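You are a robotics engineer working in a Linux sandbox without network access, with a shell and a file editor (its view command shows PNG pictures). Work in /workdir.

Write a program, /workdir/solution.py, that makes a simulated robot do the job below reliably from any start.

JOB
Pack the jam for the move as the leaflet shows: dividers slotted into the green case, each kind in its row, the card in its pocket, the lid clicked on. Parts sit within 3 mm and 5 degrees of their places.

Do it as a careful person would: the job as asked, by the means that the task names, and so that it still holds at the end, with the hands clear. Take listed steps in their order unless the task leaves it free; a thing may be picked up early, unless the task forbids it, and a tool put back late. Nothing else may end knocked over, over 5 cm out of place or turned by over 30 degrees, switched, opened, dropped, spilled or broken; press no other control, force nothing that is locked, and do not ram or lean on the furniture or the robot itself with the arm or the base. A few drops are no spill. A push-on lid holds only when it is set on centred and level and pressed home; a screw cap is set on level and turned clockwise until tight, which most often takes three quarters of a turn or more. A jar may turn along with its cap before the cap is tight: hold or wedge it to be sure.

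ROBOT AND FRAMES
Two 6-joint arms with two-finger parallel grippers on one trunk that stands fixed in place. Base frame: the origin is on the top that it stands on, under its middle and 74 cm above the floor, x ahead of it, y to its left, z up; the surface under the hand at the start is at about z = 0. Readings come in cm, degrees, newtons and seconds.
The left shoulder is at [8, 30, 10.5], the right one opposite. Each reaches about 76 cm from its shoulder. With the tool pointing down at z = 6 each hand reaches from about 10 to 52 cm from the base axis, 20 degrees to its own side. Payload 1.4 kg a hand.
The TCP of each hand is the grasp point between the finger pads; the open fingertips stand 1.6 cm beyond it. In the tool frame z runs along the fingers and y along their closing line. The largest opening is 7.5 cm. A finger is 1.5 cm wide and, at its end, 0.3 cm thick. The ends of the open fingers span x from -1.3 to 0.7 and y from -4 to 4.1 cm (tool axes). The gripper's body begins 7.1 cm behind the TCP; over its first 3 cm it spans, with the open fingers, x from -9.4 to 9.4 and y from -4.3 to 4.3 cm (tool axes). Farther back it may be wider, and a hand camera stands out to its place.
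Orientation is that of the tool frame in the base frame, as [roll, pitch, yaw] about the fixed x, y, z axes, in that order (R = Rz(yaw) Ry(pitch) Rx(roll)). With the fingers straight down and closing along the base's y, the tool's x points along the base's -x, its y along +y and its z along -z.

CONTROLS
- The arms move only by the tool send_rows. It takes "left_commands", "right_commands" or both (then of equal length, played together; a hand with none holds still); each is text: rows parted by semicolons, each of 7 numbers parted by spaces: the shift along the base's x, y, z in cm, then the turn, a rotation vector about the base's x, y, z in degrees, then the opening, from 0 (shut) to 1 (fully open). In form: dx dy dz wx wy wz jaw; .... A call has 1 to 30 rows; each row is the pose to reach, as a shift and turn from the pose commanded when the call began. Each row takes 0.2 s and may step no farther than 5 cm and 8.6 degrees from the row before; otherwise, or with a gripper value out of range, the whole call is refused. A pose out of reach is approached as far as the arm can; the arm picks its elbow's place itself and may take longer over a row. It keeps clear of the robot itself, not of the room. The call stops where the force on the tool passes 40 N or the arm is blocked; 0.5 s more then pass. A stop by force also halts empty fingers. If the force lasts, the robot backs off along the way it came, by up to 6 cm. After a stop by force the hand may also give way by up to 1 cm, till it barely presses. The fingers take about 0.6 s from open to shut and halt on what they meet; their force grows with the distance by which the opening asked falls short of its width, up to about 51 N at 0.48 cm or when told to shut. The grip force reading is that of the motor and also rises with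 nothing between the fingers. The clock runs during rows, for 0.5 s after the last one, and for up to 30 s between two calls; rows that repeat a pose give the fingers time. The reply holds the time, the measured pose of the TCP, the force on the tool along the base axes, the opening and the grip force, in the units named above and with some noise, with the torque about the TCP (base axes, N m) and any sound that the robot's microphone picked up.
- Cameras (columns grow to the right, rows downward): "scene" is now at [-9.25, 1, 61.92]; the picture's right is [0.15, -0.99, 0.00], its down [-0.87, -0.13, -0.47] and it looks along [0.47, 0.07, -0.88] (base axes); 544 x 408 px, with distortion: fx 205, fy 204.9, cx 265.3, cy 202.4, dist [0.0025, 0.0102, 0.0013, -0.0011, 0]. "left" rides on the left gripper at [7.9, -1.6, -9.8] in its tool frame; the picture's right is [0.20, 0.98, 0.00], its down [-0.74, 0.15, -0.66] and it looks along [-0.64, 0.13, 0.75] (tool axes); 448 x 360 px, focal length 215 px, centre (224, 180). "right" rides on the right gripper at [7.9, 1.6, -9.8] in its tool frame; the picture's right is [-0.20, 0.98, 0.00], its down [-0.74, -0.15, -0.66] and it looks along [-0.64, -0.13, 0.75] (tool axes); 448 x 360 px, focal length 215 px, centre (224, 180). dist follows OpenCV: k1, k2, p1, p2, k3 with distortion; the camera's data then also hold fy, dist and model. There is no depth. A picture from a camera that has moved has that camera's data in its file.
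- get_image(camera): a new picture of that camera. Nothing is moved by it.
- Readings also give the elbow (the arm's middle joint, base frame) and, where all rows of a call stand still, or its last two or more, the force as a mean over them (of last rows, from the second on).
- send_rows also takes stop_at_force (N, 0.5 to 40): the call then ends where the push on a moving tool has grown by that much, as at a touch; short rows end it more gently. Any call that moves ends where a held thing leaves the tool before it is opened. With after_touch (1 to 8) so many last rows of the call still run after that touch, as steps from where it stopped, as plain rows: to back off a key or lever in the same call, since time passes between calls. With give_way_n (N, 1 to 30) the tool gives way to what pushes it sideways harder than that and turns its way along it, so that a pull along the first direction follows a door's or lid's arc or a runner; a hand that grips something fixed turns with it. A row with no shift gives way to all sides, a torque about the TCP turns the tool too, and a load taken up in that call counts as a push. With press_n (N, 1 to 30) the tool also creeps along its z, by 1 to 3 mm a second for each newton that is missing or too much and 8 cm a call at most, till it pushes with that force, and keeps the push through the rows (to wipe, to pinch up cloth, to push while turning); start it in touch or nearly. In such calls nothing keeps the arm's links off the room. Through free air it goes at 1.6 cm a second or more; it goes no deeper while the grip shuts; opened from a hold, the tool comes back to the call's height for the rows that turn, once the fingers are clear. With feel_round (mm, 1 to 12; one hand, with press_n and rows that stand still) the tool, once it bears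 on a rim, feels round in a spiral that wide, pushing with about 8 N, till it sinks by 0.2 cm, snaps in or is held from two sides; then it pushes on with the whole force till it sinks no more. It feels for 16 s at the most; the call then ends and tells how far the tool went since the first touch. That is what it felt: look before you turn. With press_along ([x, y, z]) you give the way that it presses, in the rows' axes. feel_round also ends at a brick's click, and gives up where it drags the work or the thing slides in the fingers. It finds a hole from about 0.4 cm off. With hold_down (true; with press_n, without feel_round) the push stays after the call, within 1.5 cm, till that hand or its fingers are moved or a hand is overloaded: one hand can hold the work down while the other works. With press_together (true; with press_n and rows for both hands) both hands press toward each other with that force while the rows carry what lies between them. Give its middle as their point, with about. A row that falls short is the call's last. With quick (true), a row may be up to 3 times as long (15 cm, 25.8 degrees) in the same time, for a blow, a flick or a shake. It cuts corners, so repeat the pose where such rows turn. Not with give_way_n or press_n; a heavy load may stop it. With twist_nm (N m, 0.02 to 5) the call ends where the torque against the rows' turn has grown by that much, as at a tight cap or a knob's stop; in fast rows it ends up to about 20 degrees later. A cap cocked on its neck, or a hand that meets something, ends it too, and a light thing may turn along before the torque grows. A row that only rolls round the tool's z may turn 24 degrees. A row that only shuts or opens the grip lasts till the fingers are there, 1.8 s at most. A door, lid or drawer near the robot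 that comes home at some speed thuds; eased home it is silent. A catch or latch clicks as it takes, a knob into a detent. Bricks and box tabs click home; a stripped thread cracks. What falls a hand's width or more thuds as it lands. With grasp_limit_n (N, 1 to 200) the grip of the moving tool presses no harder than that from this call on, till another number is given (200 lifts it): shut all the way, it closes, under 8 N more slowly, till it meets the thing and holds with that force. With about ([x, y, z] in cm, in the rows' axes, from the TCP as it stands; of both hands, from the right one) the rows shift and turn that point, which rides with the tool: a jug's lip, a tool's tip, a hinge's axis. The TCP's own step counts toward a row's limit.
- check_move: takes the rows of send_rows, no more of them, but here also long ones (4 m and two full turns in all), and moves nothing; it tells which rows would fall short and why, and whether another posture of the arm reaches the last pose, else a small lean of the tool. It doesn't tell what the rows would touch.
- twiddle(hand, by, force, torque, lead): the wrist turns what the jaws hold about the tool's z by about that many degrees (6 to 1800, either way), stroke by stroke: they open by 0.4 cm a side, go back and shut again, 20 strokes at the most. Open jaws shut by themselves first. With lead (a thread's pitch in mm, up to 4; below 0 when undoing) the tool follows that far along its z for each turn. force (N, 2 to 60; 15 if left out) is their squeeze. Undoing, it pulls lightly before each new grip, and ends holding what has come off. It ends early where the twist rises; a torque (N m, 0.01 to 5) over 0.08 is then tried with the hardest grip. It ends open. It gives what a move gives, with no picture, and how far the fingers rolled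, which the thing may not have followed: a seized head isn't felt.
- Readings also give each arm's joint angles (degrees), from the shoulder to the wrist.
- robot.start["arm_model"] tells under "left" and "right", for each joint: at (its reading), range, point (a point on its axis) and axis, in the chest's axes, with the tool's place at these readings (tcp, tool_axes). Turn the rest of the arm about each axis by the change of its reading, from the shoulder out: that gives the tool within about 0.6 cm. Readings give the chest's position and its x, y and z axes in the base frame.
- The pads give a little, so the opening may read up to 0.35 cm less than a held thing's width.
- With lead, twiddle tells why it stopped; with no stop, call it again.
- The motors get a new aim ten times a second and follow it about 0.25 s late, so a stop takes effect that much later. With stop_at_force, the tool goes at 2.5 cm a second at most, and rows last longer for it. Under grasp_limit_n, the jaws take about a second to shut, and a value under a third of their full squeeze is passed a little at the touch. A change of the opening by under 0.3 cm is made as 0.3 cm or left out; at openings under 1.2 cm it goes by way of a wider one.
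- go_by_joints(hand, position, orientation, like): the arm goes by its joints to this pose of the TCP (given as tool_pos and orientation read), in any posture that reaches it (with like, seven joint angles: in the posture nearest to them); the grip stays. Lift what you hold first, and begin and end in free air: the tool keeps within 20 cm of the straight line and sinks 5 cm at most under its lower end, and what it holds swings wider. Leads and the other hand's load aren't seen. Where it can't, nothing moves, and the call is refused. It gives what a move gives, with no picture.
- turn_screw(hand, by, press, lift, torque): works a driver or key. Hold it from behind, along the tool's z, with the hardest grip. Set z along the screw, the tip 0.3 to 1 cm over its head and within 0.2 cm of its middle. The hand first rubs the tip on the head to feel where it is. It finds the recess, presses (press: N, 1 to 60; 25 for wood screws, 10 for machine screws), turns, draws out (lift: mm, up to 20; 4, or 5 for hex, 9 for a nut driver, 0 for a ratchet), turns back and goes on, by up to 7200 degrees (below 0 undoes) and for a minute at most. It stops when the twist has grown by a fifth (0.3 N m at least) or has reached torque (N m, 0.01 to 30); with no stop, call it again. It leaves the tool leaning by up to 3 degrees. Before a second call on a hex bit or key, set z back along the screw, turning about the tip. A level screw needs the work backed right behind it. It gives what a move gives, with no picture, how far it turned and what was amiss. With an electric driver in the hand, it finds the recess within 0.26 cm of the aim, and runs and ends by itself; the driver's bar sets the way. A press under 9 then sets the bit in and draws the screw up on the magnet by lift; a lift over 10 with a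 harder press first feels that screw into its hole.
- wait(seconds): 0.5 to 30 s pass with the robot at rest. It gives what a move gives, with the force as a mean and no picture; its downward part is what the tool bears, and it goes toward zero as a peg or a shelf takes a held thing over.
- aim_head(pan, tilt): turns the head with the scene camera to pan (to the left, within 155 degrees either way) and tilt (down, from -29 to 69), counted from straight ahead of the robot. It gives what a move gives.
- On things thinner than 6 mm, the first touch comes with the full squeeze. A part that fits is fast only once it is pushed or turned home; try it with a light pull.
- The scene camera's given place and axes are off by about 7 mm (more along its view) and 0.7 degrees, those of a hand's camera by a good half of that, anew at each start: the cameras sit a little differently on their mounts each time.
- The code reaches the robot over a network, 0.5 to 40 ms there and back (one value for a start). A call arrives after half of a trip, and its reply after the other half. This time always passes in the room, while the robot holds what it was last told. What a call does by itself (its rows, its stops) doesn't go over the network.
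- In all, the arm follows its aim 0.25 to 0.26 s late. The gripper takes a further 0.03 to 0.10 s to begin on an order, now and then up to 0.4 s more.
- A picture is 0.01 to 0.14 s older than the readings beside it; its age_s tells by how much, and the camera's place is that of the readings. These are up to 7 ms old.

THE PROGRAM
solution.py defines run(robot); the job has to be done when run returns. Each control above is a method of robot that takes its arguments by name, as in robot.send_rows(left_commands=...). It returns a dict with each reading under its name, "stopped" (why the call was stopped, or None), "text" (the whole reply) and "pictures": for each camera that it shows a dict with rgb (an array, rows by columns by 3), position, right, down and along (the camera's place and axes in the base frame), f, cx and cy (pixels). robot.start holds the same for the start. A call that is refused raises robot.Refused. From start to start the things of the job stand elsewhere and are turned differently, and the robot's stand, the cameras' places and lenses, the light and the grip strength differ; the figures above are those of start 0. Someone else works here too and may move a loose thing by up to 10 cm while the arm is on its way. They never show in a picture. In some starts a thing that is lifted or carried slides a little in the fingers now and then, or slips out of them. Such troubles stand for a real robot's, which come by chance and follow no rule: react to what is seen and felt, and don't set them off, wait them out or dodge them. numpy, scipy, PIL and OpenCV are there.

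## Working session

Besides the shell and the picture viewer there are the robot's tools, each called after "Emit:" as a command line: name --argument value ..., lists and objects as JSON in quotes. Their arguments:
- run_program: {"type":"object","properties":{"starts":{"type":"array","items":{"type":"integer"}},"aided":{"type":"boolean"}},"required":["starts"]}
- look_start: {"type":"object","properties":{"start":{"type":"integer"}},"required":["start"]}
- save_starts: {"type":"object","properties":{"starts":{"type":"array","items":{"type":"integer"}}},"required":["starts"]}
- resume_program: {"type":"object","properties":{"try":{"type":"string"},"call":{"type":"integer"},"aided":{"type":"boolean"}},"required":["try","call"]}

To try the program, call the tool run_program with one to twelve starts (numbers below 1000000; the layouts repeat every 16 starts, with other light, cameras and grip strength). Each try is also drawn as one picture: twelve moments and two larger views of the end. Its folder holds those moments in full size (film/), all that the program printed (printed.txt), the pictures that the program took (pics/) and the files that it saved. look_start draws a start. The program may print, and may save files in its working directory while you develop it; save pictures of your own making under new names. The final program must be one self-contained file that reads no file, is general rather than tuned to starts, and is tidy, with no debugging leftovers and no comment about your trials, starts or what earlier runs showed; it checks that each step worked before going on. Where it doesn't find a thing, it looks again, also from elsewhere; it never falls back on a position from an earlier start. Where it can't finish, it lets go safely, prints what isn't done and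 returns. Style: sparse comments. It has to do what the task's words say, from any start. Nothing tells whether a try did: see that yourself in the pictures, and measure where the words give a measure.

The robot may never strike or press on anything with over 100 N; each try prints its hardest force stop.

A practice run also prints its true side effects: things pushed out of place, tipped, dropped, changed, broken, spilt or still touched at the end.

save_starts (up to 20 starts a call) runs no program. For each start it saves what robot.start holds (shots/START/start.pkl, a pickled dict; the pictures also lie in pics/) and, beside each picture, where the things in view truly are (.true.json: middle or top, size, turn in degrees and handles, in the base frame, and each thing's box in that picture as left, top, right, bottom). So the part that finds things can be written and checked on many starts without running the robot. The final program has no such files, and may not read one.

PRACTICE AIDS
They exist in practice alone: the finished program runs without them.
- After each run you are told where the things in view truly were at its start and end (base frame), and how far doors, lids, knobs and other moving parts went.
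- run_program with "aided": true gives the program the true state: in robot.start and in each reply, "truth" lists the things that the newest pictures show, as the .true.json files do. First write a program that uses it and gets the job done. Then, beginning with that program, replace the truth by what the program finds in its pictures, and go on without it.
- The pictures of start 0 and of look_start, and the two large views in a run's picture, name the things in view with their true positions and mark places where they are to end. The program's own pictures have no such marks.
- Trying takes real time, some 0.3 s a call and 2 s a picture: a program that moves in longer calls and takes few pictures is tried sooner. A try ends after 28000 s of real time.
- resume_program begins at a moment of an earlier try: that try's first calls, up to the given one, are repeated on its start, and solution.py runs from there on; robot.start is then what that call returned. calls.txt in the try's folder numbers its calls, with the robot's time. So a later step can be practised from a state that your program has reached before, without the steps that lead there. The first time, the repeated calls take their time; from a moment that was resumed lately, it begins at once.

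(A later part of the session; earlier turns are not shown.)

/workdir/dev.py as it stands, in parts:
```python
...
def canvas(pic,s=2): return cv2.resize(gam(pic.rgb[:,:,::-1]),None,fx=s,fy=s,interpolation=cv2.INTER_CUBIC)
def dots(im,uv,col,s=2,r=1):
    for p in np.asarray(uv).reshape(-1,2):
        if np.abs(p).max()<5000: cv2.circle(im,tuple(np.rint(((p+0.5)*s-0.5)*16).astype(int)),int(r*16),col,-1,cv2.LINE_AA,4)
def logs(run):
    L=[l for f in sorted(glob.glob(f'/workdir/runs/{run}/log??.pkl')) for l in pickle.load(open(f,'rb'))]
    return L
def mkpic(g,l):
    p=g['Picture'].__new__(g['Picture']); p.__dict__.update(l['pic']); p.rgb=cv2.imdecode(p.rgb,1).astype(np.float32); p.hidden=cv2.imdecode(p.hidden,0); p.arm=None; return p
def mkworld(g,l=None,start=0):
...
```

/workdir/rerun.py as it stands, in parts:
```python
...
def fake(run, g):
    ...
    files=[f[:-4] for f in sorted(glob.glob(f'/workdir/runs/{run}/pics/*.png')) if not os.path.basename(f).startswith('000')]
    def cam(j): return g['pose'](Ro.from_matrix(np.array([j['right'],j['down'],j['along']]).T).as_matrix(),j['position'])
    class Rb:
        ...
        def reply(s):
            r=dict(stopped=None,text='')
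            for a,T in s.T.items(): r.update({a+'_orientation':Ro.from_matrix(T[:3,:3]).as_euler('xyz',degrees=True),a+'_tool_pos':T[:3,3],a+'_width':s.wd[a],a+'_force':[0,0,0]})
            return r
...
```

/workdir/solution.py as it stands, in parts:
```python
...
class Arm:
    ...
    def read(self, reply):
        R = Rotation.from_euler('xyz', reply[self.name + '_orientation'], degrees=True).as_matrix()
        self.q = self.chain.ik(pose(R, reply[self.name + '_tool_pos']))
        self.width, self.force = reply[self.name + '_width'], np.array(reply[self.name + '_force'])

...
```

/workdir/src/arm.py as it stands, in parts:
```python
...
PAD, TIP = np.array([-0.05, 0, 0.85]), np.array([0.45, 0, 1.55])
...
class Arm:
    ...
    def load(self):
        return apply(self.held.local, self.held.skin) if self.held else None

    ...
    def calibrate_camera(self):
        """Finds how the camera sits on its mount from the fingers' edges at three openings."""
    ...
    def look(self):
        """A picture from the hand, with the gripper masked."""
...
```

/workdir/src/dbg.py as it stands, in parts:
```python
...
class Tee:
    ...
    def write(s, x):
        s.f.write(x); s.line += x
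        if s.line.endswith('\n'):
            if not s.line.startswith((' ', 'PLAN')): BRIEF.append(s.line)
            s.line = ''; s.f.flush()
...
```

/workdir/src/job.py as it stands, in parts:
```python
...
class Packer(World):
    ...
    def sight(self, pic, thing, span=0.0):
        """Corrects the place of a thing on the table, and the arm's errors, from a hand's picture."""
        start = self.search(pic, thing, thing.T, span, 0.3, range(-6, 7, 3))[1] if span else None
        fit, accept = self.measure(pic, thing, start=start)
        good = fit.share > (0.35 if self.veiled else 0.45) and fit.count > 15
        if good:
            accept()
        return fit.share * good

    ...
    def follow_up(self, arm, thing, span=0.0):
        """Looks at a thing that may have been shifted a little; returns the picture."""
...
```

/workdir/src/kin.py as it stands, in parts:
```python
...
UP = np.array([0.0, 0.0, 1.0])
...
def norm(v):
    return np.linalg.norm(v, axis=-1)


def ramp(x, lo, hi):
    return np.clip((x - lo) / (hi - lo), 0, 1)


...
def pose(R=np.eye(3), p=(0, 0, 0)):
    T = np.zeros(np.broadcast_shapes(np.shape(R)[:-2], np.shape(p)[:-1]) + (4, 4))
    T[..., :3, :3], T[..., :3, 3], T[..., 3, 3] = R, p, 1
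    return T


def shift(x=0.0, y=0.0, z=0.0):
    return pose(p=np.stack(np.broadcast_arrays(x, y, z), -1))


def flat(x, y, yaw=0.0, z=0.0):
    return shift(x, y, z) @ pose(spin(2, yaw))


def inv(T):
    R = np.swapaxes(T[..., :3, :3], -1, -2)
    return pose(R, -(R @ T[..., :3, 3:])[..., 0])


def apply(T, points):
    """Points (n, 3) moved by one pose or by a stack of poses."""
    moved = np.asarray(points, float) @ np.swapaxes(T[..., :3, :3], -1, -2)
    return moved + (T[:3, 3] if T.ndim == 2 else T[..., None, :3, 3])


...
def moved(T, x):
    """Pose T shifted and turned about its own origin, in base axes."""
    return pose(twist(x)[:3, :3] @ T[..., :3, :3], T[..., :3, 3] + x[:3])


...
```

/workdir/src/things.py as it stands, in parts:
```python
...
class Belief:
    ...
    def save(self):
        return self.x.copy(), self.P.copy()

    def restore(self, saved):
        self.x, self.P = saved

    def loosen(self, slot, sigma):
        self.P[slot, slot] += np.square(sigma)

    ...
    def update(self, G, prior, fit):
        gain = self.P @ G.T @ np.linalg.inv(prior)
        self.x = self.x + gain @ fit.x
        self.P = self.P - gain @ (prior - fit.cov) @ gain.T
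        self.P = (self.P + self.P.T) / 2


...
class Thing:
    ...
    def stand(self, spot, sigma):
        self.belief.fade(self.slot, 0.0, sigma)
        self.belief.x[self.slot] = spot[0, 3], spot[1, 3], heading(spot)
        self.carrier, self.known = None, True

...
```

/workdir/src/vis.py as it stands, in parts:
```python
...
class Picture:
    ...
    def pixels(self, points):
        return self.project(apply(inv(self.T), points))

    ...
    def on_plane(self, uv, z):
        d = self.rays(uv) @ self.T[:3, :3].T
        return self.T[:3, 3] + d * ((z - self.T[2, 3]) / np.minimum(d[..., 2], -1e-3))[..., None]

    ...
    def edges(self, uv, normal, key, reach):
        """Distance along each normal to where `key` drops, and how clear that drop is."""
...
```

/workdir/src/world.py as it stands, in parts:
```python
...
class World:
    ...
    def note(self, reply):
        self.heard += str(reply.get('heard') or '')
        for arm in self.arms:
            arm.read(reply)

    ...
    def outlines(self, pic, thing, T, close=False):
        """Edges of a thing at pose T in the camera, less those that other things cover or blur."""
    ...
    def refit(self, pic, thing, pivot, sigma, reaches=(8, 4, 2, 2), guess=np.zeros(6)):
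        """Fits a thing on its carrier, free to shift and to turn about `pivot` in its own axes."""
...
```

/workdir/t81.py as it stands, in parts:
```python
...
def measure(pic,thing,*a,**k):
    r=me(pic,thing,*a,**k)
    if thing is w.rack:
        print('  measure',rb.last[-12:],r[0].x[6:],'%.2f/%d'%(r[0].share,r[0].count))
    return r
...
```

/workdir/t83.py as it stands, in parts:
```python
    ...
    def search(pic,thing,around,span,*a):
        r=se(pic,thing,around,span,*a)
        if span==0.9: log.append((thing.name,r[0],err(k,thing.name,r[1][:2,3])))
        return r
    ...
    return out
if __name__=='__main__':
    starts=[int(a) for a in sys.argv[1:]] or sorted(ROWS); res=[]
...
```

```bash
cd /workdir; cat dev.py; cat t79.py | head -50; ls shots | tr '\n' ' '; cat build.sh; cat src/dbg.py
```

```text
import pickle, json, glob, sys, numpy as np, cv2
from mont import mont
np.set_printoptions(precision=2,suppress=True,linewidth=170)
def load(*names):
    g={}
    exec(compile(''.join(open(f'/workdir/src/{n}.py').read() for n in names),'src','exec'),g)
    return g
def gam(x,g=0.7): return (255*(np.clip(x,0,255)/255.)**g).astype(np.uint8)
def canvas(pic,s=2): return cv2.resize(gam(pic.rgb[:,:,::-1]),None,fx=s,fy=s,interpolation=cv2.INTER_CUBIC)
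def dots(im,uv,col,s=2,r=1):
    for p in np.asarray(uv).reshape(-1,2):
        if np.abs(p).max()<5000: cv2.circle(im,tuple(np.rint(((p+0.5)*s-0.5)*16).astype(int)),int(r*16),col,-1,cv2.LINE_AA,4)
def logs(run):
    L=[l for f in sorted(glob.glob(f'/workdir/runs/{run}/log??.pkl')) for l in pickle.load(open(f,'rb'))]
    return L
def mkpic(g,l):
    p=g['Picture'].__new__(g['Picture']); p.__dict__.update(l['pic']); p.rgb=cv2.imdecode(p.rgb,1).astype(np.float32); p.hidden=cv2.imdecode(p.hidden,0); p.arm=None; return p
def mkworld(g,l=None,start=0):
    class Rb: pass
    Rb.start=pickle.load(open(f'/workdir/shots/{start}/start.pkl','rb')); w=g['Packer'](Rb())
    if l:
        s=l['state']; w.belief.x=s['x'].copy(); w.leaflet=s['leaflet']; w.sides=s.get('sides',w.sides); by={'case':w.case,'rack':w.rack,'left':w.arms[0],'right':w.arms[1],None:None,'table':g['Table']}
        for a,(q,wd,m,sl) in zip(w.arms,s['arms']): a.q,a.width,a.mount,a.slack=q,wd,m,sl
        for t,(k,T,c,loc,*fl) in zip(w.things,s["things"]):
            t.known,t.seen,t.carrier,t.local=k,k,by[c],loc
            if c in('left','right'): by[c].held=t
    return w
def ckpt(g,run,n):
    d=pickle.load(open(f'/workdir/runs/{run}/ckpt_{n}.pkl','rb'))
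    class Rb: pass
    Rb.start=dict(pickle.load(open('/workdir/shots/0/start.pkl','rb')),arm_model=d['model']); w=g['Packer'](Rb()); all_=w.things+w.arms
    for o,v in zip(all_+[w,w.belief],d['objs']):
        for k,x in v.items(): setattr(o,k,(all_+[g['Table']])[x[1]] if isinstance(x,tuple) and len(x)==2 and isinstance(x[0],str) else x)
    return w
from rerun import *
from multiprocessing import Pool
g=load('kin','vis','things','arm','world','survey','strays','job'); globals().update(g)
def one(seed):
    rng=np.random.default_rng(seed); w=fake('049_start149',g); steps=list(w.steps()); rb=w.robot
    send=rb.send_rows
    def noisy(**k):
        send(**k)
        for a in rb.T:
            if a+'_commands' in k and rb.aim[a][2,3]>12 and abs(rb.aim[a][1,3])>45: rb.T[a]=moved(rb.aim[a],rng.normal(size=6)*.4-[0,0,.5,0,0,0])
        return rb.reply()
    rb.send_rows=noisy
    gi=rb.get_image
    def img(camera):
        r=gi(camera)
        if camera!='scene': rb.T[camera]=moved(rb.T[camera],rng.normal(size=6)*.04); w.note(rb.reply())
        return r
    rb.get_image=img
    seeks=[]; sk=w.seek
    def seek(p,t): sk(p,t); seeks.append(t.name[:3])
    w.seek=seek
    try: w.prepare(); out=[round(w.plan(*s)[0],1) for s in steps[:2]]
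    except Exception as e: out=[repr(e)]
    return '%d %s %s leaf %s case %s lid %s %.0f rack %s %.0f jars %s'%(seed,np.array(out),seeks[3:],np.round(w.leaflet[:2]),w.case.xy.round(1),w.lid.xy.round(1),heading(w.lid.T),w.rack.xy.round(1),heading(w.rack.T),sorted(np.array([j.xy for j in w.jars]).round().astype(int).tolist()))
for l in Pool(2).map(one,[3,3,0,1]+list(range(16,28))): print(l)
0 1 10 100 101 102 103 104 105 106 107 108 109 11 110 111 112 113 114 115 117 118 12 128 13 133 14 149 15 16 17 18 19 2 20 21 22 23 24 25 26 27 28 29 3 30 31 32 33 34 35 36 37 38 39 4 40 41 42 43 44 45 46 47 48 49 5 50 51 52 53 54 55 6 7 76 78 79 8 80 81 82 83 84 85 86 87 88 89 9 90 91 92 93 94 95 96 97 98 99 #!/bin/bash
cd /workdir/src; cat kin.py vis.py things.py arm.py world.py survey.py strays.py job.py $(for n in "$@"; do echo $n.py; done) > ../solution.py; python -m py_compile ../solution.py
python ../lint.py


import sys, pickle, time, traceback, functools
np.set_printoptions(precision=2, suppress=True, linewidth=190)
LOG, TRUTH, T0 = [], {}, time.time()
TN = {'case': 'jam case', 'rack': 'slotted block', 'lid': 'clear lid', 'card': 'fragile card'}
def truth_pose(t):
    T = flat(*t['centre'][:2], t['yaw'], t['foot_top_z'][0])
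    return T @ shift(0, .6) if t['name'] == 'jam case' else T
def tr_of(th, tr=None):
    n = TN.get(th.name, th.name.replace(' jar', ' jam jar'))
    c = [t for t in (TRUTH.get('now') if tr is None else tr) or [] if t['name'] == n]
    mid = apply(th.T, UP * th.bulk[-1][2] / 2)
    return min(c, key=lambda t: norm(mid - t['centre'])) if c else None
def rel(w, th):
    """true - believed middle of a thing, relative to the case, in the case's axes; yaw error; true tilt"""
    t, c = tr_of(th), tr_of(w.case) or TRUTH.get('case')
    if not t or not c: return ''
    TRUTH['case'] = c
    C = truth_pose(c); mid = apply(th.T, UP * th.bulk[-1][2] / 2)
    e = apply(inv(C), t['centre']) - apply(inv(w.case.T), mid)
    y = wrap(t['yaw'] - c['yaw'] - heading(th.T) + heading(w.case.T), 180) if 'jar' not in th.name else 0
    return ' | true %s err %s yaw %.1f tilt %.1f/%.1f' % (apply(inv(C), t['centre']), e, y, t['tilt'], tilt(th.T))
def off(th):
    t = tr_of(th, [t for l in LOG[-3:] for t in l['truth'] or []])
    return '| true %s tilt %.0f/%.0f' % (np.array(t['centre']) - apply(th.T, th.middle), t['tilt'], tilt(th.T)) if t else '| unseen'
class Spy:
    def __init__(s, r): s.r, s.start, s.n, s.clock = r, r.start, 0, 0
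    def __getattr__(s, k):
        if k == 'Refused': return s.r.Refused
        def call(**a):
            s.n += 1; rep = getattr(s.r, k)(**a); s.clock = rep.get('clock', s.clock)
            if k == 'get_image': TRUTH['now'] = rep.get('truth')
            for l in rep.get('text', '').split('\n'):
                if 'sound' in l or 'heard' in l or 'click' in l: print('HEARD', s.n, l, rep['right_force'], rep['left_force'])
            for key in rep:
                if 'out of reach' in key: print('SHORT', s.n, key[:150], str(rep[key])[:200])
            if rep.get('stopped'): print('STOP', s.n, rep['stopped'][:70])
            return rep
        return call
def state(w):
    return dict(things=[(t.known, t.T, t.carrier.name if t.carrier else None, t.local) for t in w.things], leaflet=w.leaflet, sides=w.sides,
                arms=[(a.q, a.width, a.mount, a.slack) for a in w.arms], x=w.belief.x.copy())
def hook(cls, name, after=None, before=None):
    f = getattr(cls, name)
    def g(*a, **k):
        if before: before(*a, **k)
        r = f(*a, **k)
        if after: after(r, *a, **k)
        return r
    setattr(cls, name, g)
def keep(w, pic, tag):
    pic.n = w.robot.n
    LOG.append(dict(tag=tag, n=w.robot.n, pic={k: (cv2.imencode('.png', v.astype(np.uint8))[1] if k in ('rgb', 'hidden') else v.copy()) for k, v in vars(pic).items() if k not in ('arm', 'n')}, truth=TRUTH.get('now'), state=state(w)))
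    if len(LOG) % 50 == 0: flush()
def flush():
    i = (len(LOG) - 1) // 50; pickle.dump(LOG[50 * i:], open('log%02d.pkl' % i, 'wb'))
    if len(LOG) % 50 == 0:
        for l in LOG: l['pic'] = None
OUT, BRIEF = sys.stdout, []
class Tee:
    f, line = open('debug.txt', 'w'), ''
    def write(s, x):
        s.f.write(x); s.line += x
        if s.line.endswith('\n'):
            if not s.line.startswith((' ', 'PLAN')): BRIEF.append(s.line)
            s.line = ''; s.f.flush()
    def flush(s): pass
def save(w):
    def pack(o): return {k: ('@', (w.things + w.arms + [Table]).index(v)) if isinstance(v, (Thing, Arm)) or v is Table else v for k, v in vars(o).items() if k not in ('world', 'belief', 'chain', 'shapes', 'robot', 'arms', 'things', 'plates', 'jars', 'troubles')}
    pickle.dump(dict(objs=[pack(o) for o in w.things + w.arms + [w, w.belief]], model=w.robot.start['arm_model']), open('ckpt_%d.pkl' % w.robot.n, 'wb'))
def restore(robot, run, n):
    d = pickle.load(open('/workdir/runs/%s/ckpt_%d.pkl' % (run, n), 'rb')); s = Spy(robot); s.start = dict(robot.start, arm_model=d['model']); s.n = n
    if 'left_tool_pos' not in s.start: s.start.update(robot.wait(seconds=0.5)); s.n += 1
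    w = Packer(s); all_ = w.things + w.arms
    for o, v in zip(all_ + [w, w.belief], d['objs']):
        for k, x in v.items(): setattr(o, k, (all_ + [Table])[x[1]] if isinstance(x, tuple) and len(x) == 2 and isinstance(x[0], str) else x)
    return w
def debug_run(robot, body, resume=None):
    sys.stdout = Tee()
    hook(Arm, 'look', lambda r, a: keep(a.world, r, a.name))
    hook(World, 'mask_arms', lambda r, w, p: p.arm or keep(w, p, 'scene'))
    hook(World, 'measure', lambda r, w, p, t, *a, **k: print('  %d see %s %s %s %.2f/%d' % (p.n, t.name, r[0].x[:6], r[0].x[6:], r[0].share, r[0].count)))
    hook(World, 'refit', lambda r, w, p, t, *a, **k: k or len(a) > 3 and a[3].any() or print('  %d refit %s %s %.2f/%d z %.2f%s' % (p.n, t.name, r[0].x, r[0].share, r[0].count, t.T[2, 3], rel(w, t))))
    hook(Arm, 'settle', lambda r, a, *x, **k: print('  settle %.2f lift %.2f' % (r, a.lift - a.give(a.q)[1:4] @ (a.q - a.command + a.give(a.q) * 0)[1:4] / (a.give(a.q)[1:4] ** 2).sum()), a.bias[:3]))
    hook(Packer, 'plan', lambda r, w, *a: print('PLAN %.1f %s %s %s t=%.0f/%.0f' % (r[0], r[1].name, r[2].name, r[4:], w.robot.clock, time.time() - T0)))
    hook(World, 'seek', lambda r, w, p, t: print(' SEEK %s %.2f' % (t.name, 0), t.known, w.belief.x[t.slot]))
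    def res(a): return gap(a.chain.fk(a.command), a.chain.fk(a.q))
    hook(Arm, 'realign', lambda r, a: TRUTH['n'] != a.world.robot.n and print('REALIGN', TRUTH['n'], a.name, TRUTH['res'], res(a)), lambda a: (TRUTH.update(n=a.world.robot.n, res=res(a)), print('  arrive %s %.2f' % (a.name, norm(res(a) / [1, 1, 1, 3, 3, 3])))))
    hook(Packer, 'relay', lambda r, w, *a: print('RELAY %.1f' % r[0], r[1].name, r[2].name, r[3].T[:3, 3], r[4:]))
    hook(Packer, 'check_load', lambda r, w, a, *x: norm(gap(TRUTH['l'], a.held.local) * [1, 1, 1, .1, .1, .1]) > .3 and print('SLID', w.robot.n, a.held.name, gap(TRUTH['l'], a.held.local)), lambda w, a, *x: TRUTH.update(l=a.held.local))
    hook(Stray, 'search', lambda r, s, *a: print(' STRAY', s.world.robot.n, s.thing.name, '%.2f' % r[2], apply(r[0], s.thing.middle), r[0][2, :3], 'spot', s.spot, 't=%.0f' % (time.time() - T0)))
    hook(Packer, 'locate', lambda r, w, t, s: print('LOCATED', w.robot.n, t.name, t.known and (apply(t.T, t.middle).round(1), t.T[2, :3].round(1), t.carrier and t.carrier.name), off(t)))
    hook(Packer, 'plan_rescue', lambda r, w, t, T: np.allclose(T, t.T) and print('RESCUE %.1f' % r[0], r[1].name, GRIPS[t.name].index(r[2]), r[2].pads[r[4], :3, 3], 'tilt %.0f' % tilt(r[2].at(t.T)[r[3], r[4]])))
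    hook(Packer, 'plan_shove', lambda r, w, t: print('DRAG', w.robot.n, r[0].name, r[2][:2, 3], 'tilt %.0f' % tilt(r[1])))
    hook(Packer, 'plan_handover', lambda r, w, a, b, s: print('HANDOVER', w.robot.n, GRIPS[a.held.name].index(r[1]), r[0].round(), 't=%.0f' % (time.time() - T0)))
    hook(Packer, 'pinpoint', lambda r, w, p, t, s, *o: print('  %d pin %s %.2f' % (p.n, t.name, s), gap(np.eye(4), inv(t.local) @ r), off(t)))
    hook(Packer, 'grasp', lambda r, w, a, *x: print(' GRASP', w.robot.n, a.width))
    hook(Packer, 'recover', None, lambda w, t, *a: print('TROUBLE', w.robot.n, t))
    hook(Packer, 'put', None, lambda w, a, s: print(' PUT', w.robot.n, 'width', a.width))
    hook(Packer, 'bring', None, lambda w, *a: (save(w), print(' CKPT', w.robot.n)))
    hook(Packer, 'look_around', None, lambda w, *a: (save(w), print(' CKPT', w.robot.n)))
    hook(Packer, 'misfit', lambda r, w, a, t, s, p=None: print(' REVIEW %d' % p.n if p else ' DONE' if apply(a.T, PAD)[2] > 9 else ' MISFIT' + ' held' * bool(a.held), t.name, r[0], '%.2f' % r[1], rel(w, t)))
    hook(Arm, 'drop', lambda r, a: print('DROP', a.world.robot.n, a.name, r.name, r.T[:3, 3], 'pad', apply(a.T, PAD)), lambda a: print('drop from', a.held.T[:3, 3]))
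    w = restore(robot, *resume) if resume else Packer(Spy(robot))
    try: body(w)
    except Exception: print('Trace', ' '.join(l.strip() for l in traceback.format_exc().split('\n') if '~' not in l and '^' not in l)[-350:])
    finally:
        flush(); sys.stdout = OUT; open('brief.txt', 'w').write(''.join(BRIEF)); print(''.join(l for l in BRIEF if l.startswith(('GIVE', 'FINAL', 'Trace')))[-600:], sum(l.startswith('DROP') for l in BRIEF), 'drops', sum(l.startswith('TROUBLE') for l in BRIEF), 'troubles')
        print('END t=%.0f/%.0f' % (w.robot.clock, time.time() - T0))
def final(w):
    tr = TRUTH.get('now') or []; c = [t for t in tr if t['name'] == 'jam case']
    if not c: return
    out = ''
    for t in tr:
        if t['name'] in ('jam case', 'slotted block', 'jam leaflet'): continue
        p = apply(inv(truth_pose(c[0])), t['centre'])
        if 'jar' in t['name']: want = np.round(p / CELL) * CELL * [1, 0, 0] + [0, {'c': CELL, 'p': 0, 'f': -CELL}[t['name'][0]], 3.8]
        else: want = {'w': [0, np.sign(p[1]) * 2.95, 2.6], 'b': [np.sign(p[0]) * 2.95, 0, 2.6], 'f': [0, -10.3, 3.8], 'c': [0, 0, 7.2]}[t['name'][0]]
        e = norm(p - want); out += ' %s%.0f' % (t['name'][0] + ('j' if 'jar' in t['name'] else ''), e * 100) + ('/%d' % t['tilt'] if t['tilt'] > 1 else '')
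    print('FINAL', out)
def report(r, w, pictures):
    tr = [t for l in LOG if l['tag'] == 'scene' for t in l['truth'] or []]
    out = ''
    for th in [w.case, w.lid, w.plates[0]] + w.jars:
        t = tr_of(th, tr)
        if t: out += ' %.1f/%s' % (norm(truth_pose(t)[:2, 3] - th.xy), '%.0f' % wrap(t['yaw'] - heading(th.T), 360 if th is w.case else 180) if 'jar' not in th.name else (th.carrier is Table) * 'F') if th.known else ' --'
    print(' SURVEY', w.pocket.round(), w.sides, out)
```

```bash
cd /workdir; sed -n 1088,1305p solution.py
```

```text
        colour, odd = (np.moveaxis(pic.sample(uv, image), -1, 0) * seen) @ parts / count
        score = np.minimum(colour[:, 0], 0.5 * (colour @ [1, -0.3, -1] + odd @ [0, 1, -0.7]))
        return score.max(), pose(p=grid[score.argmax(), 0]) @ around

    # The scene camera

    def scene_pictures(self):
        pictures = []
        for pan in (50, -50, 0):
            self.note(self.robot.aim_head(pan=pan, tilt=58))
            pictures.append(self.picture('scene'))
            pictures[-1].T = pictures[-1].T @ self.head
            self.mask_arms(pictures[-1])
        self.balance(pictures)
        return pictures

    def balance(self, pictures):
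        """Takes the colour cast out of pictures, by the wood in the middle of the table; highlights stay white."""
        grid = self.table_grid(1.0)[11:51, 45:135]
        r, b = (self.plan_view(pictures, lambda c: chroma(c)[i], grid) for i in (0, 1))
        wood = b <= np.nanpercentile(b, 70)
        gain = np.exp([WOOD[0] - np.median(r[wood]), 0, WOOD[1] - np.median(b[wood])])
        for pic in pictures:
            pic.rgb = (pic.rgb * (gain + (1 - gain) * (pic.rgb / 255) ** 6)).astype(np.float32)

    def mask_arms(self, pic):
        cube = np.array([(x, y, z) for x in (-1, 1) for y in (-1, 1) for z in (-1, 1)]) * 0.75
        pieces = [([UP * 2], 5), ([UP * 2, (-10, 0, 35)], 2.5)]
        for arm in self.arms:
            hand, radii, links, thickness = arm.spheres(arm.q, arm.width)
            pieces += [([arm.chain.base + UP * 3, links[0]], thickness), (links[:5], thickness),
                       (links[5:10], thickness), ([links[9], hand[radii.argmax()]], thickness), (hand, 2)]
        for centres, radius in pieces:
            points = apply(inv(pic.T), (np.array(centres)[:, None] + cube * radius).reshape(-1, 3))
            if points[:, 2].min() > 3:
                pic.hide(points, 1)

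    def table_grid(self, step):
        x, y = np.meshgrid(np.arange(*self.DEPTH, step), np.arange(-90, 90, step), indexing='ij')
        return np.stack([x, y, 0 * x], -1)

    def plan_view(self, pictures, key, grid):
        """A colour at the grid's points: the mean of the pictures that show them, else nan."""
        total = count = 0
        for pic in pictures:
            uv = pic.pixels(grid)
            seen = pic.shows(uv)
            total, count = total + key(pic.sample(uv)) * seen, count + seen
        return np.where(count > 0, total / np.maximum(count, 1), np.nan)

    def find_table(self, pictures):
        """Its sides are where the wood ends; the leaflet's foot is a straight step from wood to pale card."""
        grid = self.table_grid(0.5)
        wood = np.nan_to_num(self.plan_view(pictures, lambda c: ramp(chroma(c)[1], -0.13, -0.22), grid), nan=0.5)
        across = cv2.blur(wood, (80, 1))
        step = cv2.blur(np.roll(across, 3, 0) - np.roll(across, -3, 0), (1, 3))
        i, j = np.unravel_index(np.where(np.abs(grid[..., 0] - 48) < 13, step, -1).argmax(), step.shape)
        sides = np.convolve(wood[i + 4:i + 16].mean(0), np.r_[[1] * 10, [-1] * 89, [1] * 10], 'same')
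        j = np.where(np.abs(np.arange(len(sides)) - j) < 40, sides, -np.inf).argmax()
        self.leaflet = grid[i, j, 0] - 0.5, grid[i, j, 1], 23.0
        tint, span = self.plan_view(pictures, lambda c: chroma(c)[1], grid), 2 * self.WIDTH
        step = np.clip(np.nan_to_num(tint[:, 6:] - tint[:, :-6]), -0.12, 0.12).mean(0)
        self.sides = grid[0, 3 + (step[span:] - step[:-span]).argmax(), 1] + np.array([0, self.WIDTH])

    def on_table(self, points, margin=0.0):
        limits = np.c_[self.DEPTH, self.sides]
        return ((points[..., :2] > limits[0] + margin) & (points[..., :2] < limits[1] - margin)).all(-1)

    def in_the_open(self, pic, points):
        """Whether points are over the table and not behind the leaflet."""
        x, y, half = self.leaflet
        foot = pic.on_plane(pic.pixels(points), 0.0)
        behind = (points[..., 0] > x - 2) & (np.abs(points[..., 1] - y) < half - 3 + 0.15 * (foot[..., 0] - x))
        return self.on_table(points) & ~behind

    def seeds(self, pictures, key, height, size):
        grid = self.table_grid(0.5) + UP * height
        amount = np.nan_to_num(self.plan_view(pictures, key, grid)) * self.in_the_open(pictures[-1], grid)
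        amount = cv2.GaussianBlur(amount, (0, 0), size)
        for _ in range(3):
            point = grid.reshape(-1, 3)[amount.argmax()]
            amount *= norm(grid - point) > 8
            yield point[:2]

    def without_known(self, pictures):
        """The pictures with everything masked that has been accounted for."""
        pictures = [copy.deepcopy(pic) for pic in pictures]
        for pic in pictures:
            for thing in self.present():
                points = apply(inv(pic.T) @ thing.T, thing.hull)
                if points[:, 2].min() > 10 and thing is not self.rack:
                    pic.hide(points, 1)
        return pictures

    def best_view(self, pictures, thing):
        """The picture that shows a thing best; of equal ones, the latest."""
        views = [p.pixels(apply(thing.T, thing.skin)) for p in pictures]
        return pictures[np.argmax([p.shows(uv, 10).sum() - norm(uv - p.centre).mean() / 300 + 0.01 * i
                                   for i, (p, uv) in enumerate(zip(pictures, views))])]

    def hidden(self, pictures, thing):
        pic = self.best_view(pictures, thing)
        return pic.shows(pic.pixels(apply(thing.T, thing.skin))).mean() < 0.9

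    def gone(self, pictures, thing):
        pic = self.best_view(pictures, thing)
        score = self.search(pic, thing, thing.T, 1.5, 0.3, (-3, 0, 3))[0]
        return score < self.MARKS[thing.name][-1] and not self.hidden(pictures, thing)

    def seek(self, pictures, thing):
        """Finds an upright thing where its colour shows, or near where it was last, but not inside another."""
        key, height, size, period, enough = self.MARKS[thing.name]
        last, turns, best = thing.T, np.arange(0, period, 7.5), (enough, None)
        thing.known = False
        pictures, others = self.without_known(pictures), [t for t in self.present() if t not in self.jars]
        seeds = list(self.seeds(pictures, key, height, size))
        if thing.seen:
            seeds += [last[:2, 3] + (x, y) for x in (-8, 0, 8) for y in (-8, 0, 8)]
            turns = heading(last) + np.arange(-45, 46, 7.5)
        for seed in seeds:
            thing.stand(flat(*seed), (1, 1, 4))
            pic = self.best_view(pictures, thing)
            spot = self.search(pic, thing, thing.T, 4.2, 0.6, turns, 30)[1]
            score, spot = self.search(pic, thing, spot, 0.9, 0.3, np.arange(-6, 7, 2), 30)
            if score > best[0] and not any(thing.overlaps(spot, other) for other in others):
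                best = score, spot @ flat(*self.scene_fit(pic, thing, spot).x)
        thing.stand(last if best[1] is None else best[1], (0.7, 0.7, 3))
        thing.known = best[1] is not None
        thing.seen |= thing.known

    def scene_fit(self, pic, thing, spot):
        def place(y):
            return inv(pic.T) @ spot @ flat(*y)

        return Fit(pic, lambda y, _: self.outlines(pic, thing, place(y)), place, np.diag([0.3, 0.3, 16]), (3, 2))

    def pocket_evidence(self, pic):
        """For each side of the case, how much green shows where a pocket would stand out."""
        pocket = np.array([(x, y, z) for x in range(-3, 4) for y, z in ((-10.6, 2.8), (-10.5, 1.5), (-10.2, 2.9))])
        T, evidence = inv(pic.T) @ self.case.T, np.zeros(4)
        for side in range(4):
            uv = pic.project(apply(T @ flat(0, 0, 90 * side), pocket))
            bare = np.isinf(self.case.shapes[0].depth(T @ flat(0, 0, 90 * side + 180), pic.rays(uv)))
            evidence[side] = ((green(pic.sample(uv[:, None])[:, 0]) - 0.55) * (bare & pic.shows(uv))).sum()
        return evidence

    def turn_to_pocket(self, evidence):
        self.pocket = self.pocket + evidence
        self.belief.x[self.case.slot[2]] += 90 * self.pocket.argmax()
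        self.pocket = np.roll(self.pocket, -self.pocket.argmax())

    def calibrate_head(self, pictures):
        """How the scene camera sits on the head, from the case as the hands have measured it."""
        x, prior = np.zeros(6), np.diag([0.7, 0.7, 1.2, 0.7, 0.7, 0.7]) ** 2
        for pic in pictures:
            def place(y):
                return inv(pic.T @ twist(x + y)) @ self.case.T

            fit = Fit(pic, lambda y, _: self.outlines(pic, self.case, place(y)), place, prior, (10, 6, 3, 2))
            if fit.share > 0.5:
                x, prior = x + fit.x, fit.cov + np.diag([0.1] * 3 + [0.15] * 3) ** 2
        return twist(x)

    def cap_scores(self, pic, key, grid):
        """How much each point looks like the middle of a cap that ends on its far side."""
        image = key(pic.rgb).astype(np.float32)
        away = (grid - pic.T[:3, 3]) * [1, 1, 0]
        away /= norm(away)[..., None] + 1e-6
        side = np.cross(UP, away)

        def ring(radius, angles):
            uv = [pic.pixels(grid + radius * (np.cos(a) * away + np.sin(a) * side)) for a in np.radians(angles)]
            seen = np.array([pic.shows(u) for u in uv])
            total = (np.array([pic.sample(u, image) for u in uv]) * seen).sum(0)
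            return total / np.maximum(seen.sum(0), 1), seen.mean(0)

        inside, seen = ring(1.65, range(0, 360, 30))
        outside, seen_outside = ring(2.85, range(-100, 101, 25))
        return (0.8 * inside + 0.2 * ring(0, [0])[0] - outside) * (seen > 0.7) * (seen_outside > 0.6)

    def find_jars(self, pictures):
        grid = self.table_grid(0.4) + UP * JAR_TOP
        allowed = self.in_the_open(pictures[-1], grid)
        for thing in [self.case] + self.plates:
            if thing in self.present():
                allowed &= distance(grid - UP * 4.5, thing.T, thing.bulk[0]) > 1.5
        for name, key in KINDS.items():
            score = np.max([self.cap_scores(pic, key, grid) for pic in pictures], 0) * allowed
            for jar in sorted((j for j in self.jars if j.name == name and not j.carrier), key=lambda j: not j.seen):
                if not jar.seen and score.max() > 0.75:
                    jar.stand(flat(*grid.reshape(-1, 3)[score.argmax(), :2]), (0.8, 0.8, 1))
                    jar.seen = True
                away = norm(grid[..., :2] - jar.xy)
                if jar.known and not self.hidden(pictures, jar) and (score * (away < 2)).max() < 0.5:
                    jar.lose()
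                score *= (away > 4.4) | (not jar.known)

    def find_case(self, pictures):
        self.pocket = np.zeros(4)
        self.seek(pictures, self.case)
        if self.case.known:
            self.turn_to_pocket(sum(self.pocket_evidence(pic) for pic in pictures))

    def survey(self, pictures):
        """Checks the things that are known and seeks those that must be upright."""
        stocked = any(plate.carrier is self.rack for plate in self.plates)
        for thing in [self.case] + [self.rack] * stocked + [self.lid] * (not self.lid.carrier):
            if thing.known and self.gone(pictures, thing):
                thing.lose()
            if not (thing.known or thing is self.lid and thing.seen):
                self.seek(pictures, thing)
        self.find_jars(pictures[-3:])
        self.find_jars(pictures)
        for thing in self.jars:
            if not thing.seen:
                self.seek(pictures, thing)
```

Emit:
save_starts --starts '[135,136,145]'

```text
shots/135: start.pkl, pics/000_scene.true.json, pics/000_right.true.json, pics/000_left.true.json
shots/136: start.pkl, pics/000_scene.true.json, pics/000_right.true.json, pics/000_left.true.json
shots/145: start.pkl, pics/000_scene.true.json, pics/000_right.true.json, pics/000_left.true.json
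```

```bash
cd /workdir; cat > t89.py <<'EOF'
from rerun import *
g=load('kin','vis','things','arm','world','survey','strays','job'); globals().update(g)
def setup(run,n,side='left',width=6.2):
    w=fake(run,g); rb=w.robot; arm=[a for a in w.arms if a.name==side][0]
    arm.calibrate_camera() if side=='left' else [a.calibrate_camera() for a in w.arms]
    f=f'/workdir/runs/{run}/pics/{n:03d}_{side}'; j=json.load(open(f+'.json')); j['rgb']=cv2.imread(f+'.png')[:,:,::-1]
    T=pose(Ro.from_matrix(np.array([j['right'],j['down'],j['along']]).T).as_matrix(),j['position'])
    rb.T[side]=T@inv(rb.M[side]); rb.wd[side]=width; w.note(rb.reply()); rb.get_image=lambda camera:dict(pictures={camera:j})
    return w,arm,arm.look()
if __name__=='__main__':
  ims=[]
  for run,n,uv,k in [('063_start136',342,(221,100),0),('063_start136',369,(304,130),0),('063_start135',328,(233,78),0),('063_start135',362,(232,82),0),('063_start135',364,(223,128),0),('063_start135',366,(225,172),0)]:
    w,arm,pic=setup(run,n); jar=w.jars[k]
    p=pic.on_plane(np.array([uv],float),6.8)[0]; jar.stand(flat(*p[:2]),(1,1,1))
    best=None
    for dz in np.arange(-1.5,1.6,.5):
      for d in np.arange(-2,2.1,1):
        away=(p-pic.T[:3,3])*[1,1,0]; away/=norm(away)
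        fit,loc=w.refit(pic,jar,jar.middle,(1,1,1,2,2,.1),(16,8,4,2,2),np.r_[away[:2]*d,dz,0,0,0])
        if best is None or fit.share>best[0].share: best=fit,loc
    fit,T=best; print(run,n,'cam',pic.T[:3,3],'jar',T[:3,3],'share %.2f/%d'%(fit.share,fit.sought))
    im=canvas(pic)
    for key,pts,nn in w.outlines(pic,jar,inv(pic.T)@T,True):
        if len(pts):
            u=pic.pixels(apply(T,pts)); d,c=pic.edges(u,nn,key,2); ok=(ramp(c,.08,.3)>.3)&(np.abs(d)<1.1); dots(im,u[ok],(0,255,0)); dots(im,u[~ok],(255,0,0))
    # with the camera's height made right: how the coarse search fares from offsets
    pic.T=flat(*T[:2,3])@inv(T)@pic.T
    for off in ((0,0),(1.5,0),(-1.5,0),(0,1.5)):
        s,spot=w.search(pic,jar,flat(*(T[:2,3]+off)),2.4,.3,[0]); print('   search',off,'%.2f'%s,spot[:2,3]-T[:2,3])
        dots(im,pic.pixels(apply(spot,np.array([[0,0,6.8]]))),(0,255,255),r=3)
    ims.append(im[:420,150:750])
  cv2.imwrite('v/a.png',np.vstack([np.hstack(ims[:3]),np.hstack(ims[3:])]))
EOF
python t89.py
```

```text
063_start136 342 cam [46.66 22.01 14.81] jar [56.32 13.4  -0.11] share 0.79/118
   search (0, 0) 0.59 [-1.2  0.9]
   search (1.5, 0) 0.59 [-0.9  0.6]
   search (-1.5, 0) 0.56 [-0.6  0.6]
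   search (0, 1.5) 0.60 [-0.9  0.6]
063_start136 369 cam [47.29 22.86 14.91] jar [64.11 15.88 -0.1 ] share 0.97/120
   search (0, 0) 0.53 [-1.2  0.3]
   search (1.5, 0) 0.53 [-0.9  0.3]
   search (-1.5, 0) 0.54 [-0.9  0.6]
   search (0, 1.5) 0.51 [-1.2  0.3]
063_start135 328 cam [53.56 18.94 13.71] jar [62.81 11.64 -0.05] share 0.91/116
   search (0, 0) 0.43 [ 0.6 -0.6]
   search (1.5, 0) 0.44 [ 0.6 -0.6]
   search (-1.5, 0) 0.46 [ 0.9 -0.6]
   search (0, 1.5) 0.43 [ 0.9 -0.9]
063_start135 362 cam [52.77 18.74 13.94] jar [62.79 11.65 -0.05] share 0.91/117
   search (0, 0) 0.55 [ 0. -0.]
   search (1.5, 0) 0.52 [ 0. -0.]
   search (-1.5, 0) 0.53 [ 0.3 -0. ]
   search (0, 1.5) 0.52 [ 0.3 -0.3]
063_start135 364 cam [52.65 19.   11.67] jar [62.8  11.8  -0.04] share 0.87/121
   search (0, 0) 0.63 [-0.6  0.3]
   search (1.5, 0) 0.61 [-0.6  0.3]
   search (-1.5, 0) 0.63 [-0.3  0.3]
   search (0, 1.5) 0.60 [-0.6  0.3]
063_start135 366 cam [52.49 18.56  9.29] jar [62.47 11.6   0.11] share 0.85/123
   search (0, 0) 0.57 [-1.8  1.2]
   search (1.5, 0) 0.53 [-0.9  0.9]
   search (-1.5, 0) 0.58 [-3.   1.5]
   search (0, 1.5) 0.55 [-2.1  1.5]
```

View /workdir/v/a.png

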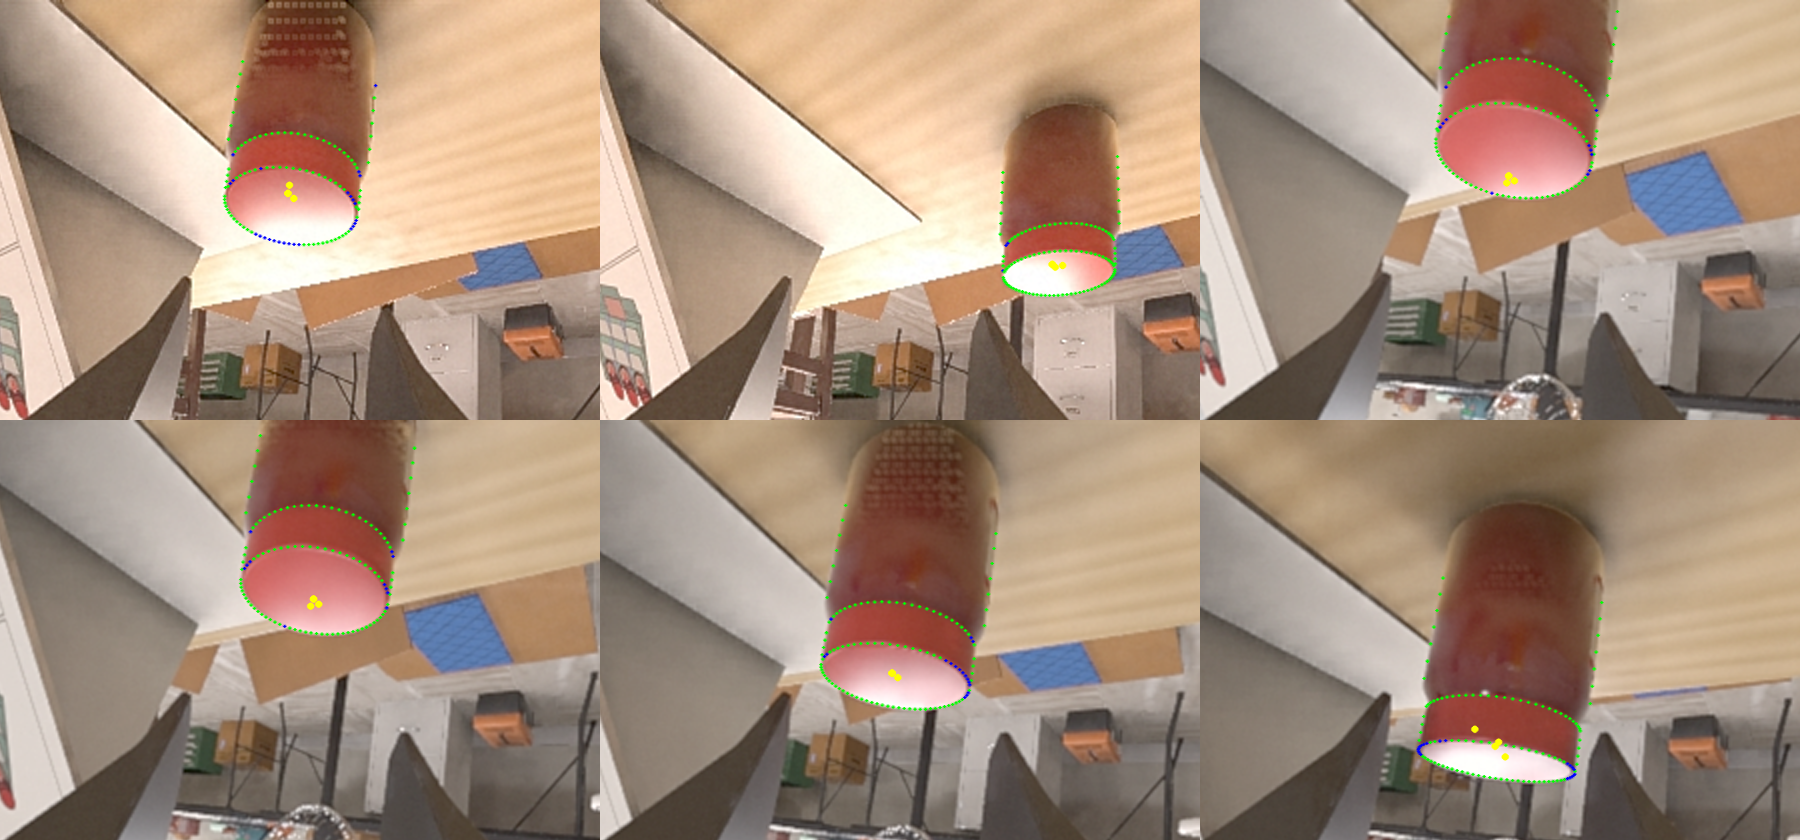

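```bash
cd /workdir; cat > t90.py <<'EOF'
from t89 import *
def sight2(self, pic, thing, span=0.0):
    starts = [self.search(pic, thing, thing.T, span, 0.3, range(-6, 7, 3))[1] if span else None]
    if span and thing in self.jars:
        away = (starts[0] - pic.T)[:2, 3]
        starts += [shift(*away / norm(away) * step) @ starts[0] for step in (-0.7, 0.7, 1.4)]
    fit, accept = max((self.measure(pic, thing, start=start) for start in starts), key=lambda found: found[0].share)
    good = fit.share > (0.35 if self.veiled else 0.45) and fit.count > 15
    if good: accept()
    return fit.share * good
if __name__=='__main__':
  rng=np.random.default_rng(0)
  for run,n,xy in [('063_start136',342,(56.32,13.4,-.11)),('063_start135',328,(62.81,11.64,-.05)),('063_start135',362,(62.79,11.65,-.05))]:
    w,arm,pic=setup(run,n); jar=w.jars[0]; jar.stand(flat(*xy[:2]),(1,1,1))
    fit,T=max((w.refit(pic,jar,jar.middle,(1,1,1,2,2,.1),(16,8,4,2,2),np.r_[0,0,dz,0,0,0]) for dz in(-.5,0,.5)),key=lambda f:f[0].share)
    true=flat(*T[:2,3])@inv(T)@pic.T@inv(arm.mount); res={0:[],1:[]}
    for k in range(30):
        w.robot.T['left']=moved(true,rng.normal(size=6)*[.15,.15,.2,.3,.3,.3]); w.note(w.robot.reply()); s=arm.slot
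        w.belief.P[:]=np.eye(len(w.belief.x))*1e-4; w.belief.x[s]=0; w.belief.loosen(s[:6],[.2]*6); w.belief.loosen(s[15:],arm.RIPPLE)
        jar.stand(flat(*(T[:2,3]+rng.normal(size=2)*.7)),(.8,.8,1)); st=w.belief.save()
        for v,f in enumerate((Packer.sight,sight2)):
            w.belief.restore((st[0].copy(),st[1].copy())); w.sight=lambda *a,f=f:f(w,*a)
            try: p=w.follow_up(arm,jar,2.4); res[v].append(norm(apply(inv(p.T),jar.T[:3,3]+UP*6.3)-apply(inv(pic.T),T[:3,3]+UP*6.3)))
            except Lost: res[v].append(np.nan)
    for v in res: r=np.array(res[v]); print(run,n,'new' if v else 'old','lost',np.isnan(r).sum(),'of',len(r),'err',np.sort(r)[[0,10,20,25,29]])
EOF
python t90.py
```

```text
063_start136 342 old lost 26 of 30 err [0.09  nan  nan  nan  nan]
063_start136 342 new lost 0 of 30 err [0.08 0.08 0.09 0.11 0.12]
063_start135 328 old lost 3 of 30 err [0.23 0.24 0.25 0.25  nan]
063_start135 328 new lost 0 of 30 err [0.23 0.24 0.25 0.25 0.26]
063_start135 362 old lost 0 of 30 err [0.21 0.22 0.22 0.23 0.23]
063_start135 362 new lost 0 of 30 err [0.21 0.22 0.22 0.23 0.23]
```

```bash
cd /workdir; nproc; ls -d runs/*/log00.pkl | cut -d/ -f2 | cut -c1-3 | uniq -c | tr '\n' ' '; cat > t91.py <<'EOF'
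from t90 import *
from multiprocessing import Pool
def one(run):
    out=[]; rng=np.random.default_rng(1)
    for l in logs(run):
        if l['tag']=='scene' or l['pic'] is None: continue
        s=l['state']; a=('left','right').index(l['tag'])
        if abs(s['arms'][a][1]-6.2)>.25 or any(t[2] in('left','right') for t in s['things']): continue
        w=mkworld(g,l,int(run.split('start')[1]) if os.path.exists('shots/'+run.split('start')[1]) else 0); arm=w.arms[a]; pad=apply(arm.T,PAD)
        loose=[j for j in w.jars if j.known and not j.carrier]
        if not loose or pad[2]<10: continue
        tgt=min(loose,key=lambda j:norm(j.xy-pad[:2]))
        if norm(tgt.xy-pad[:2])>2.5: continue
        w.belief.P[:]=np.eye(len(w.belief.x))*1e-4; w.belief.loosen(arm.slot[:6],[.2]*6); w.belief.loosen(arm.slot[15:],arm.RIPPLE)
        for j in loose: w.belief.loosen(j.slot,(.8,.8,1))
        st=w.belief.save(); R=[]
        for f in (Packer.sight,sight2):
            w.belief.restore((st[0].copy(),st[1].copy())); pic=mkpic(g,l); pic.arm=arm; r=[]
            for j in [tgt]+[j for j in loose if j is not tgt and norm(j.xy-tgt.xy)<13]:
                if j is tgt: r.append([j,f(w,pic,j,2.4)])
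                elif norm(mkworld(g,l).jars[w.jars.index(j)].xy-mkworld(g,l).jars[w.jars.index(tgt)].xy)<12.5: r.append([j,f(w,pic,j,1.2)])
            tr=[t for t in l['truth'] or [] if 'jam jar' in t['name']]
            def true(j):
                c=[t['centre'][:2] for t in tr if t['name'][:3]==j.name[:3]]
                return np.array(min(c,key=lambda c:norm(c-j.xy))) if c else np.full(2,np.nan)
            R.append({w.jars.index(j):(sh,j.xy.copy(),norm(j.xy-true(j)) if j is tgt else norm(j.xy-tgt.xy-true(j)+true(tgt))) for j,sh in r})
        for k in R[0]:
            if k in R[1]: out.append((run,l['n'],k,k==w.jars.index(tgt),R[0][k][0],R[1][k][0],norm(R[0][k][1]-R[1][k][1]),R[0][k][2],R[1][k][2]))
    return out
if __name__=='__main__':
    runs=[p.split('/')[1] for p in sorted(glob.glob('runs/*/log00.pkl')) if p[5:8] in sys.argv[1:]]
    A=[o for r in Pool(4).map(one,runs,1) for o in r]; pickle.dump(A,open('v/t91.pkl','wb'))
    for t in (True,False):
        B=np.array([a[4:] for a in A if a[3]==t]); print('target' if t else 'neighbour',len(B),'unseen old/new',(B[:,:2]==0).sum(0),'differ>.15',(B[:,2]>.15).sum(),'err pct',np.nanpercentile(B[:,3:],[50,90,99],0).T)
    for a in A:
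        if a[6]>.25 or (a[4]==0)!=(a[5]==0): print(*a[:4],np.array(a[4:]))
EOF
time OMP_NUM_THREADS=1 timeout 560 python t91.py 042 046 048 056 059
```

```text
2
      2 011       2 012       2 013       1 014       6 015       2 017       3 018       8 019       3 020       6 021       6 022       6 023       6 024       6 025       6 026       8 027       4 028       4 029       8 030      10 031       6 032       9 033       1 034       1 035       1 036       1 037       1 038       1 040       1 041      12 042      12 043       2 044       2 045      12 046       6 048       1 050       4 055       3 056       3 059       1 061 target 338 unseen old/new [6 5] differ>.15 5 err pct [[0.99 2.35 5.04]
 [0.99 2.35 5.04]]
neighbour 176 unseen old/new [37 30] differ>.15 6 err pct [[0.24 0.59 1.75]
 [0.22 0.56 1.78]]
042_start71 239 4 False [0.   0.91 0.2  0.18 0.1 ]
042_start72 559 7 False [0.   0.77 0.12 0.24 0.13]
042_start73 257 5 False [0.61 0.94 1.16 0.84 0.56]
046_start82 252 8 False [0.   0.74 0.67 0.57 0.14]
046_start85 261 3 False [0.   0.81 0.51 0.83 0.3 ]
046_start88 485 7 False [0.   0.76 0.08 0.24 0.16]
046_start89 240 0 True [0.66 0.92 0.29 1.61 1.53]
048_start117 223 4 False [0.   0.8  1.1  1.22 0.22]
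056_start121 253 5 False [0.   0.69 0.86 0.28 0.85]
056_start165 244 2 True [0.   0.81 2.67 3.16 1.02]
059_start121 293 0 True [0.69 0.94 0.46 1.52 1.33]
059_start121 333 5 True [0.6  0.91 0.5  1.54 1.39]
real	1m6.064s
user	2m5.890s
sys	0m2.697s
```

```bash
cd /workdir; python - <<'EOF'
p='src/job.py'; s=open(p).read()
old='''        start = self.search(pic, thing, thing.T, span, 0.3, range(-6, 7, 3))[1] if span else None
        fit, accept = self.measure(pic, thing, start=start)
'''
new='''        starts = [self.search(pic, thing, thing.T, span, 0.3, range(-6, 7, 3))[1] if span else None]
        if span and thing in self.jars:  # Glare on a cap misleads the search along the line of sight.
            away = (starts[0] - pic.T)[:2, 3]
            starts += [shift(*away / norm(away) * step) @ starts[0] for step in (-0.7, 0.7, 1.4)]
        fit, accept = max((self.measure(pic, thing, start=start) for start in starts), key=lambda found: found[0].share)
'''
assert s.count(old)==1; open(p,'w').write(s.replace(old,new))
EOF
cat src/ex5.py; cat brief.sh; ls src; ./build.sh dbg ex5
```

```text
def body(w):
    w.prepare()
    print('pocket', w.pocket, 'head', gap(np.eye(4), w.head), 'leaflet', np.array(w.leaflet))
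    tr = [t for l in LOG if l['tag'] == 'scene' for t in l['truth']]
    for th in w.things:
        t = tr_of(th, tr)
        if t and th is not w.rack: print(th.name, th.known, truth_pose(t)[:2, 3] - th.xy, '%.0f' % wrap(t['yaw'] - heading(th.T), 360 if th is w.case else 180), round(getattr(th, 'score', 0), 2))
def run(robot): debug_run(robot, body)
#!/bin/bash
for r in "$@"; do echo "== $r"; grep -vE "^(HEARD|drop from|FINAL|SLID)" runs/$r/brief.txt | grep -v "FAKE fell" | sed -E 's/array\(//g; s/\), /, /g; s/ +/ /g; s/\[ /[/g; s/ pad .*//; s/ jar//; s/ t=.*//' | cut -c1-120; done
arm.py
dbg.py
ex10.py
ex11.py
ex12.py
ex13.py
ex14.py
ex15.py
ex16.py
ex17.py
ex3.py
ex4.py
ex5.py
ex6.py
ex7.py
ex8.py
ex9.py
job.py
kin.py
strays.py
survey.py
things.py
vis.py
world.py
ATTR? w sum 291
```

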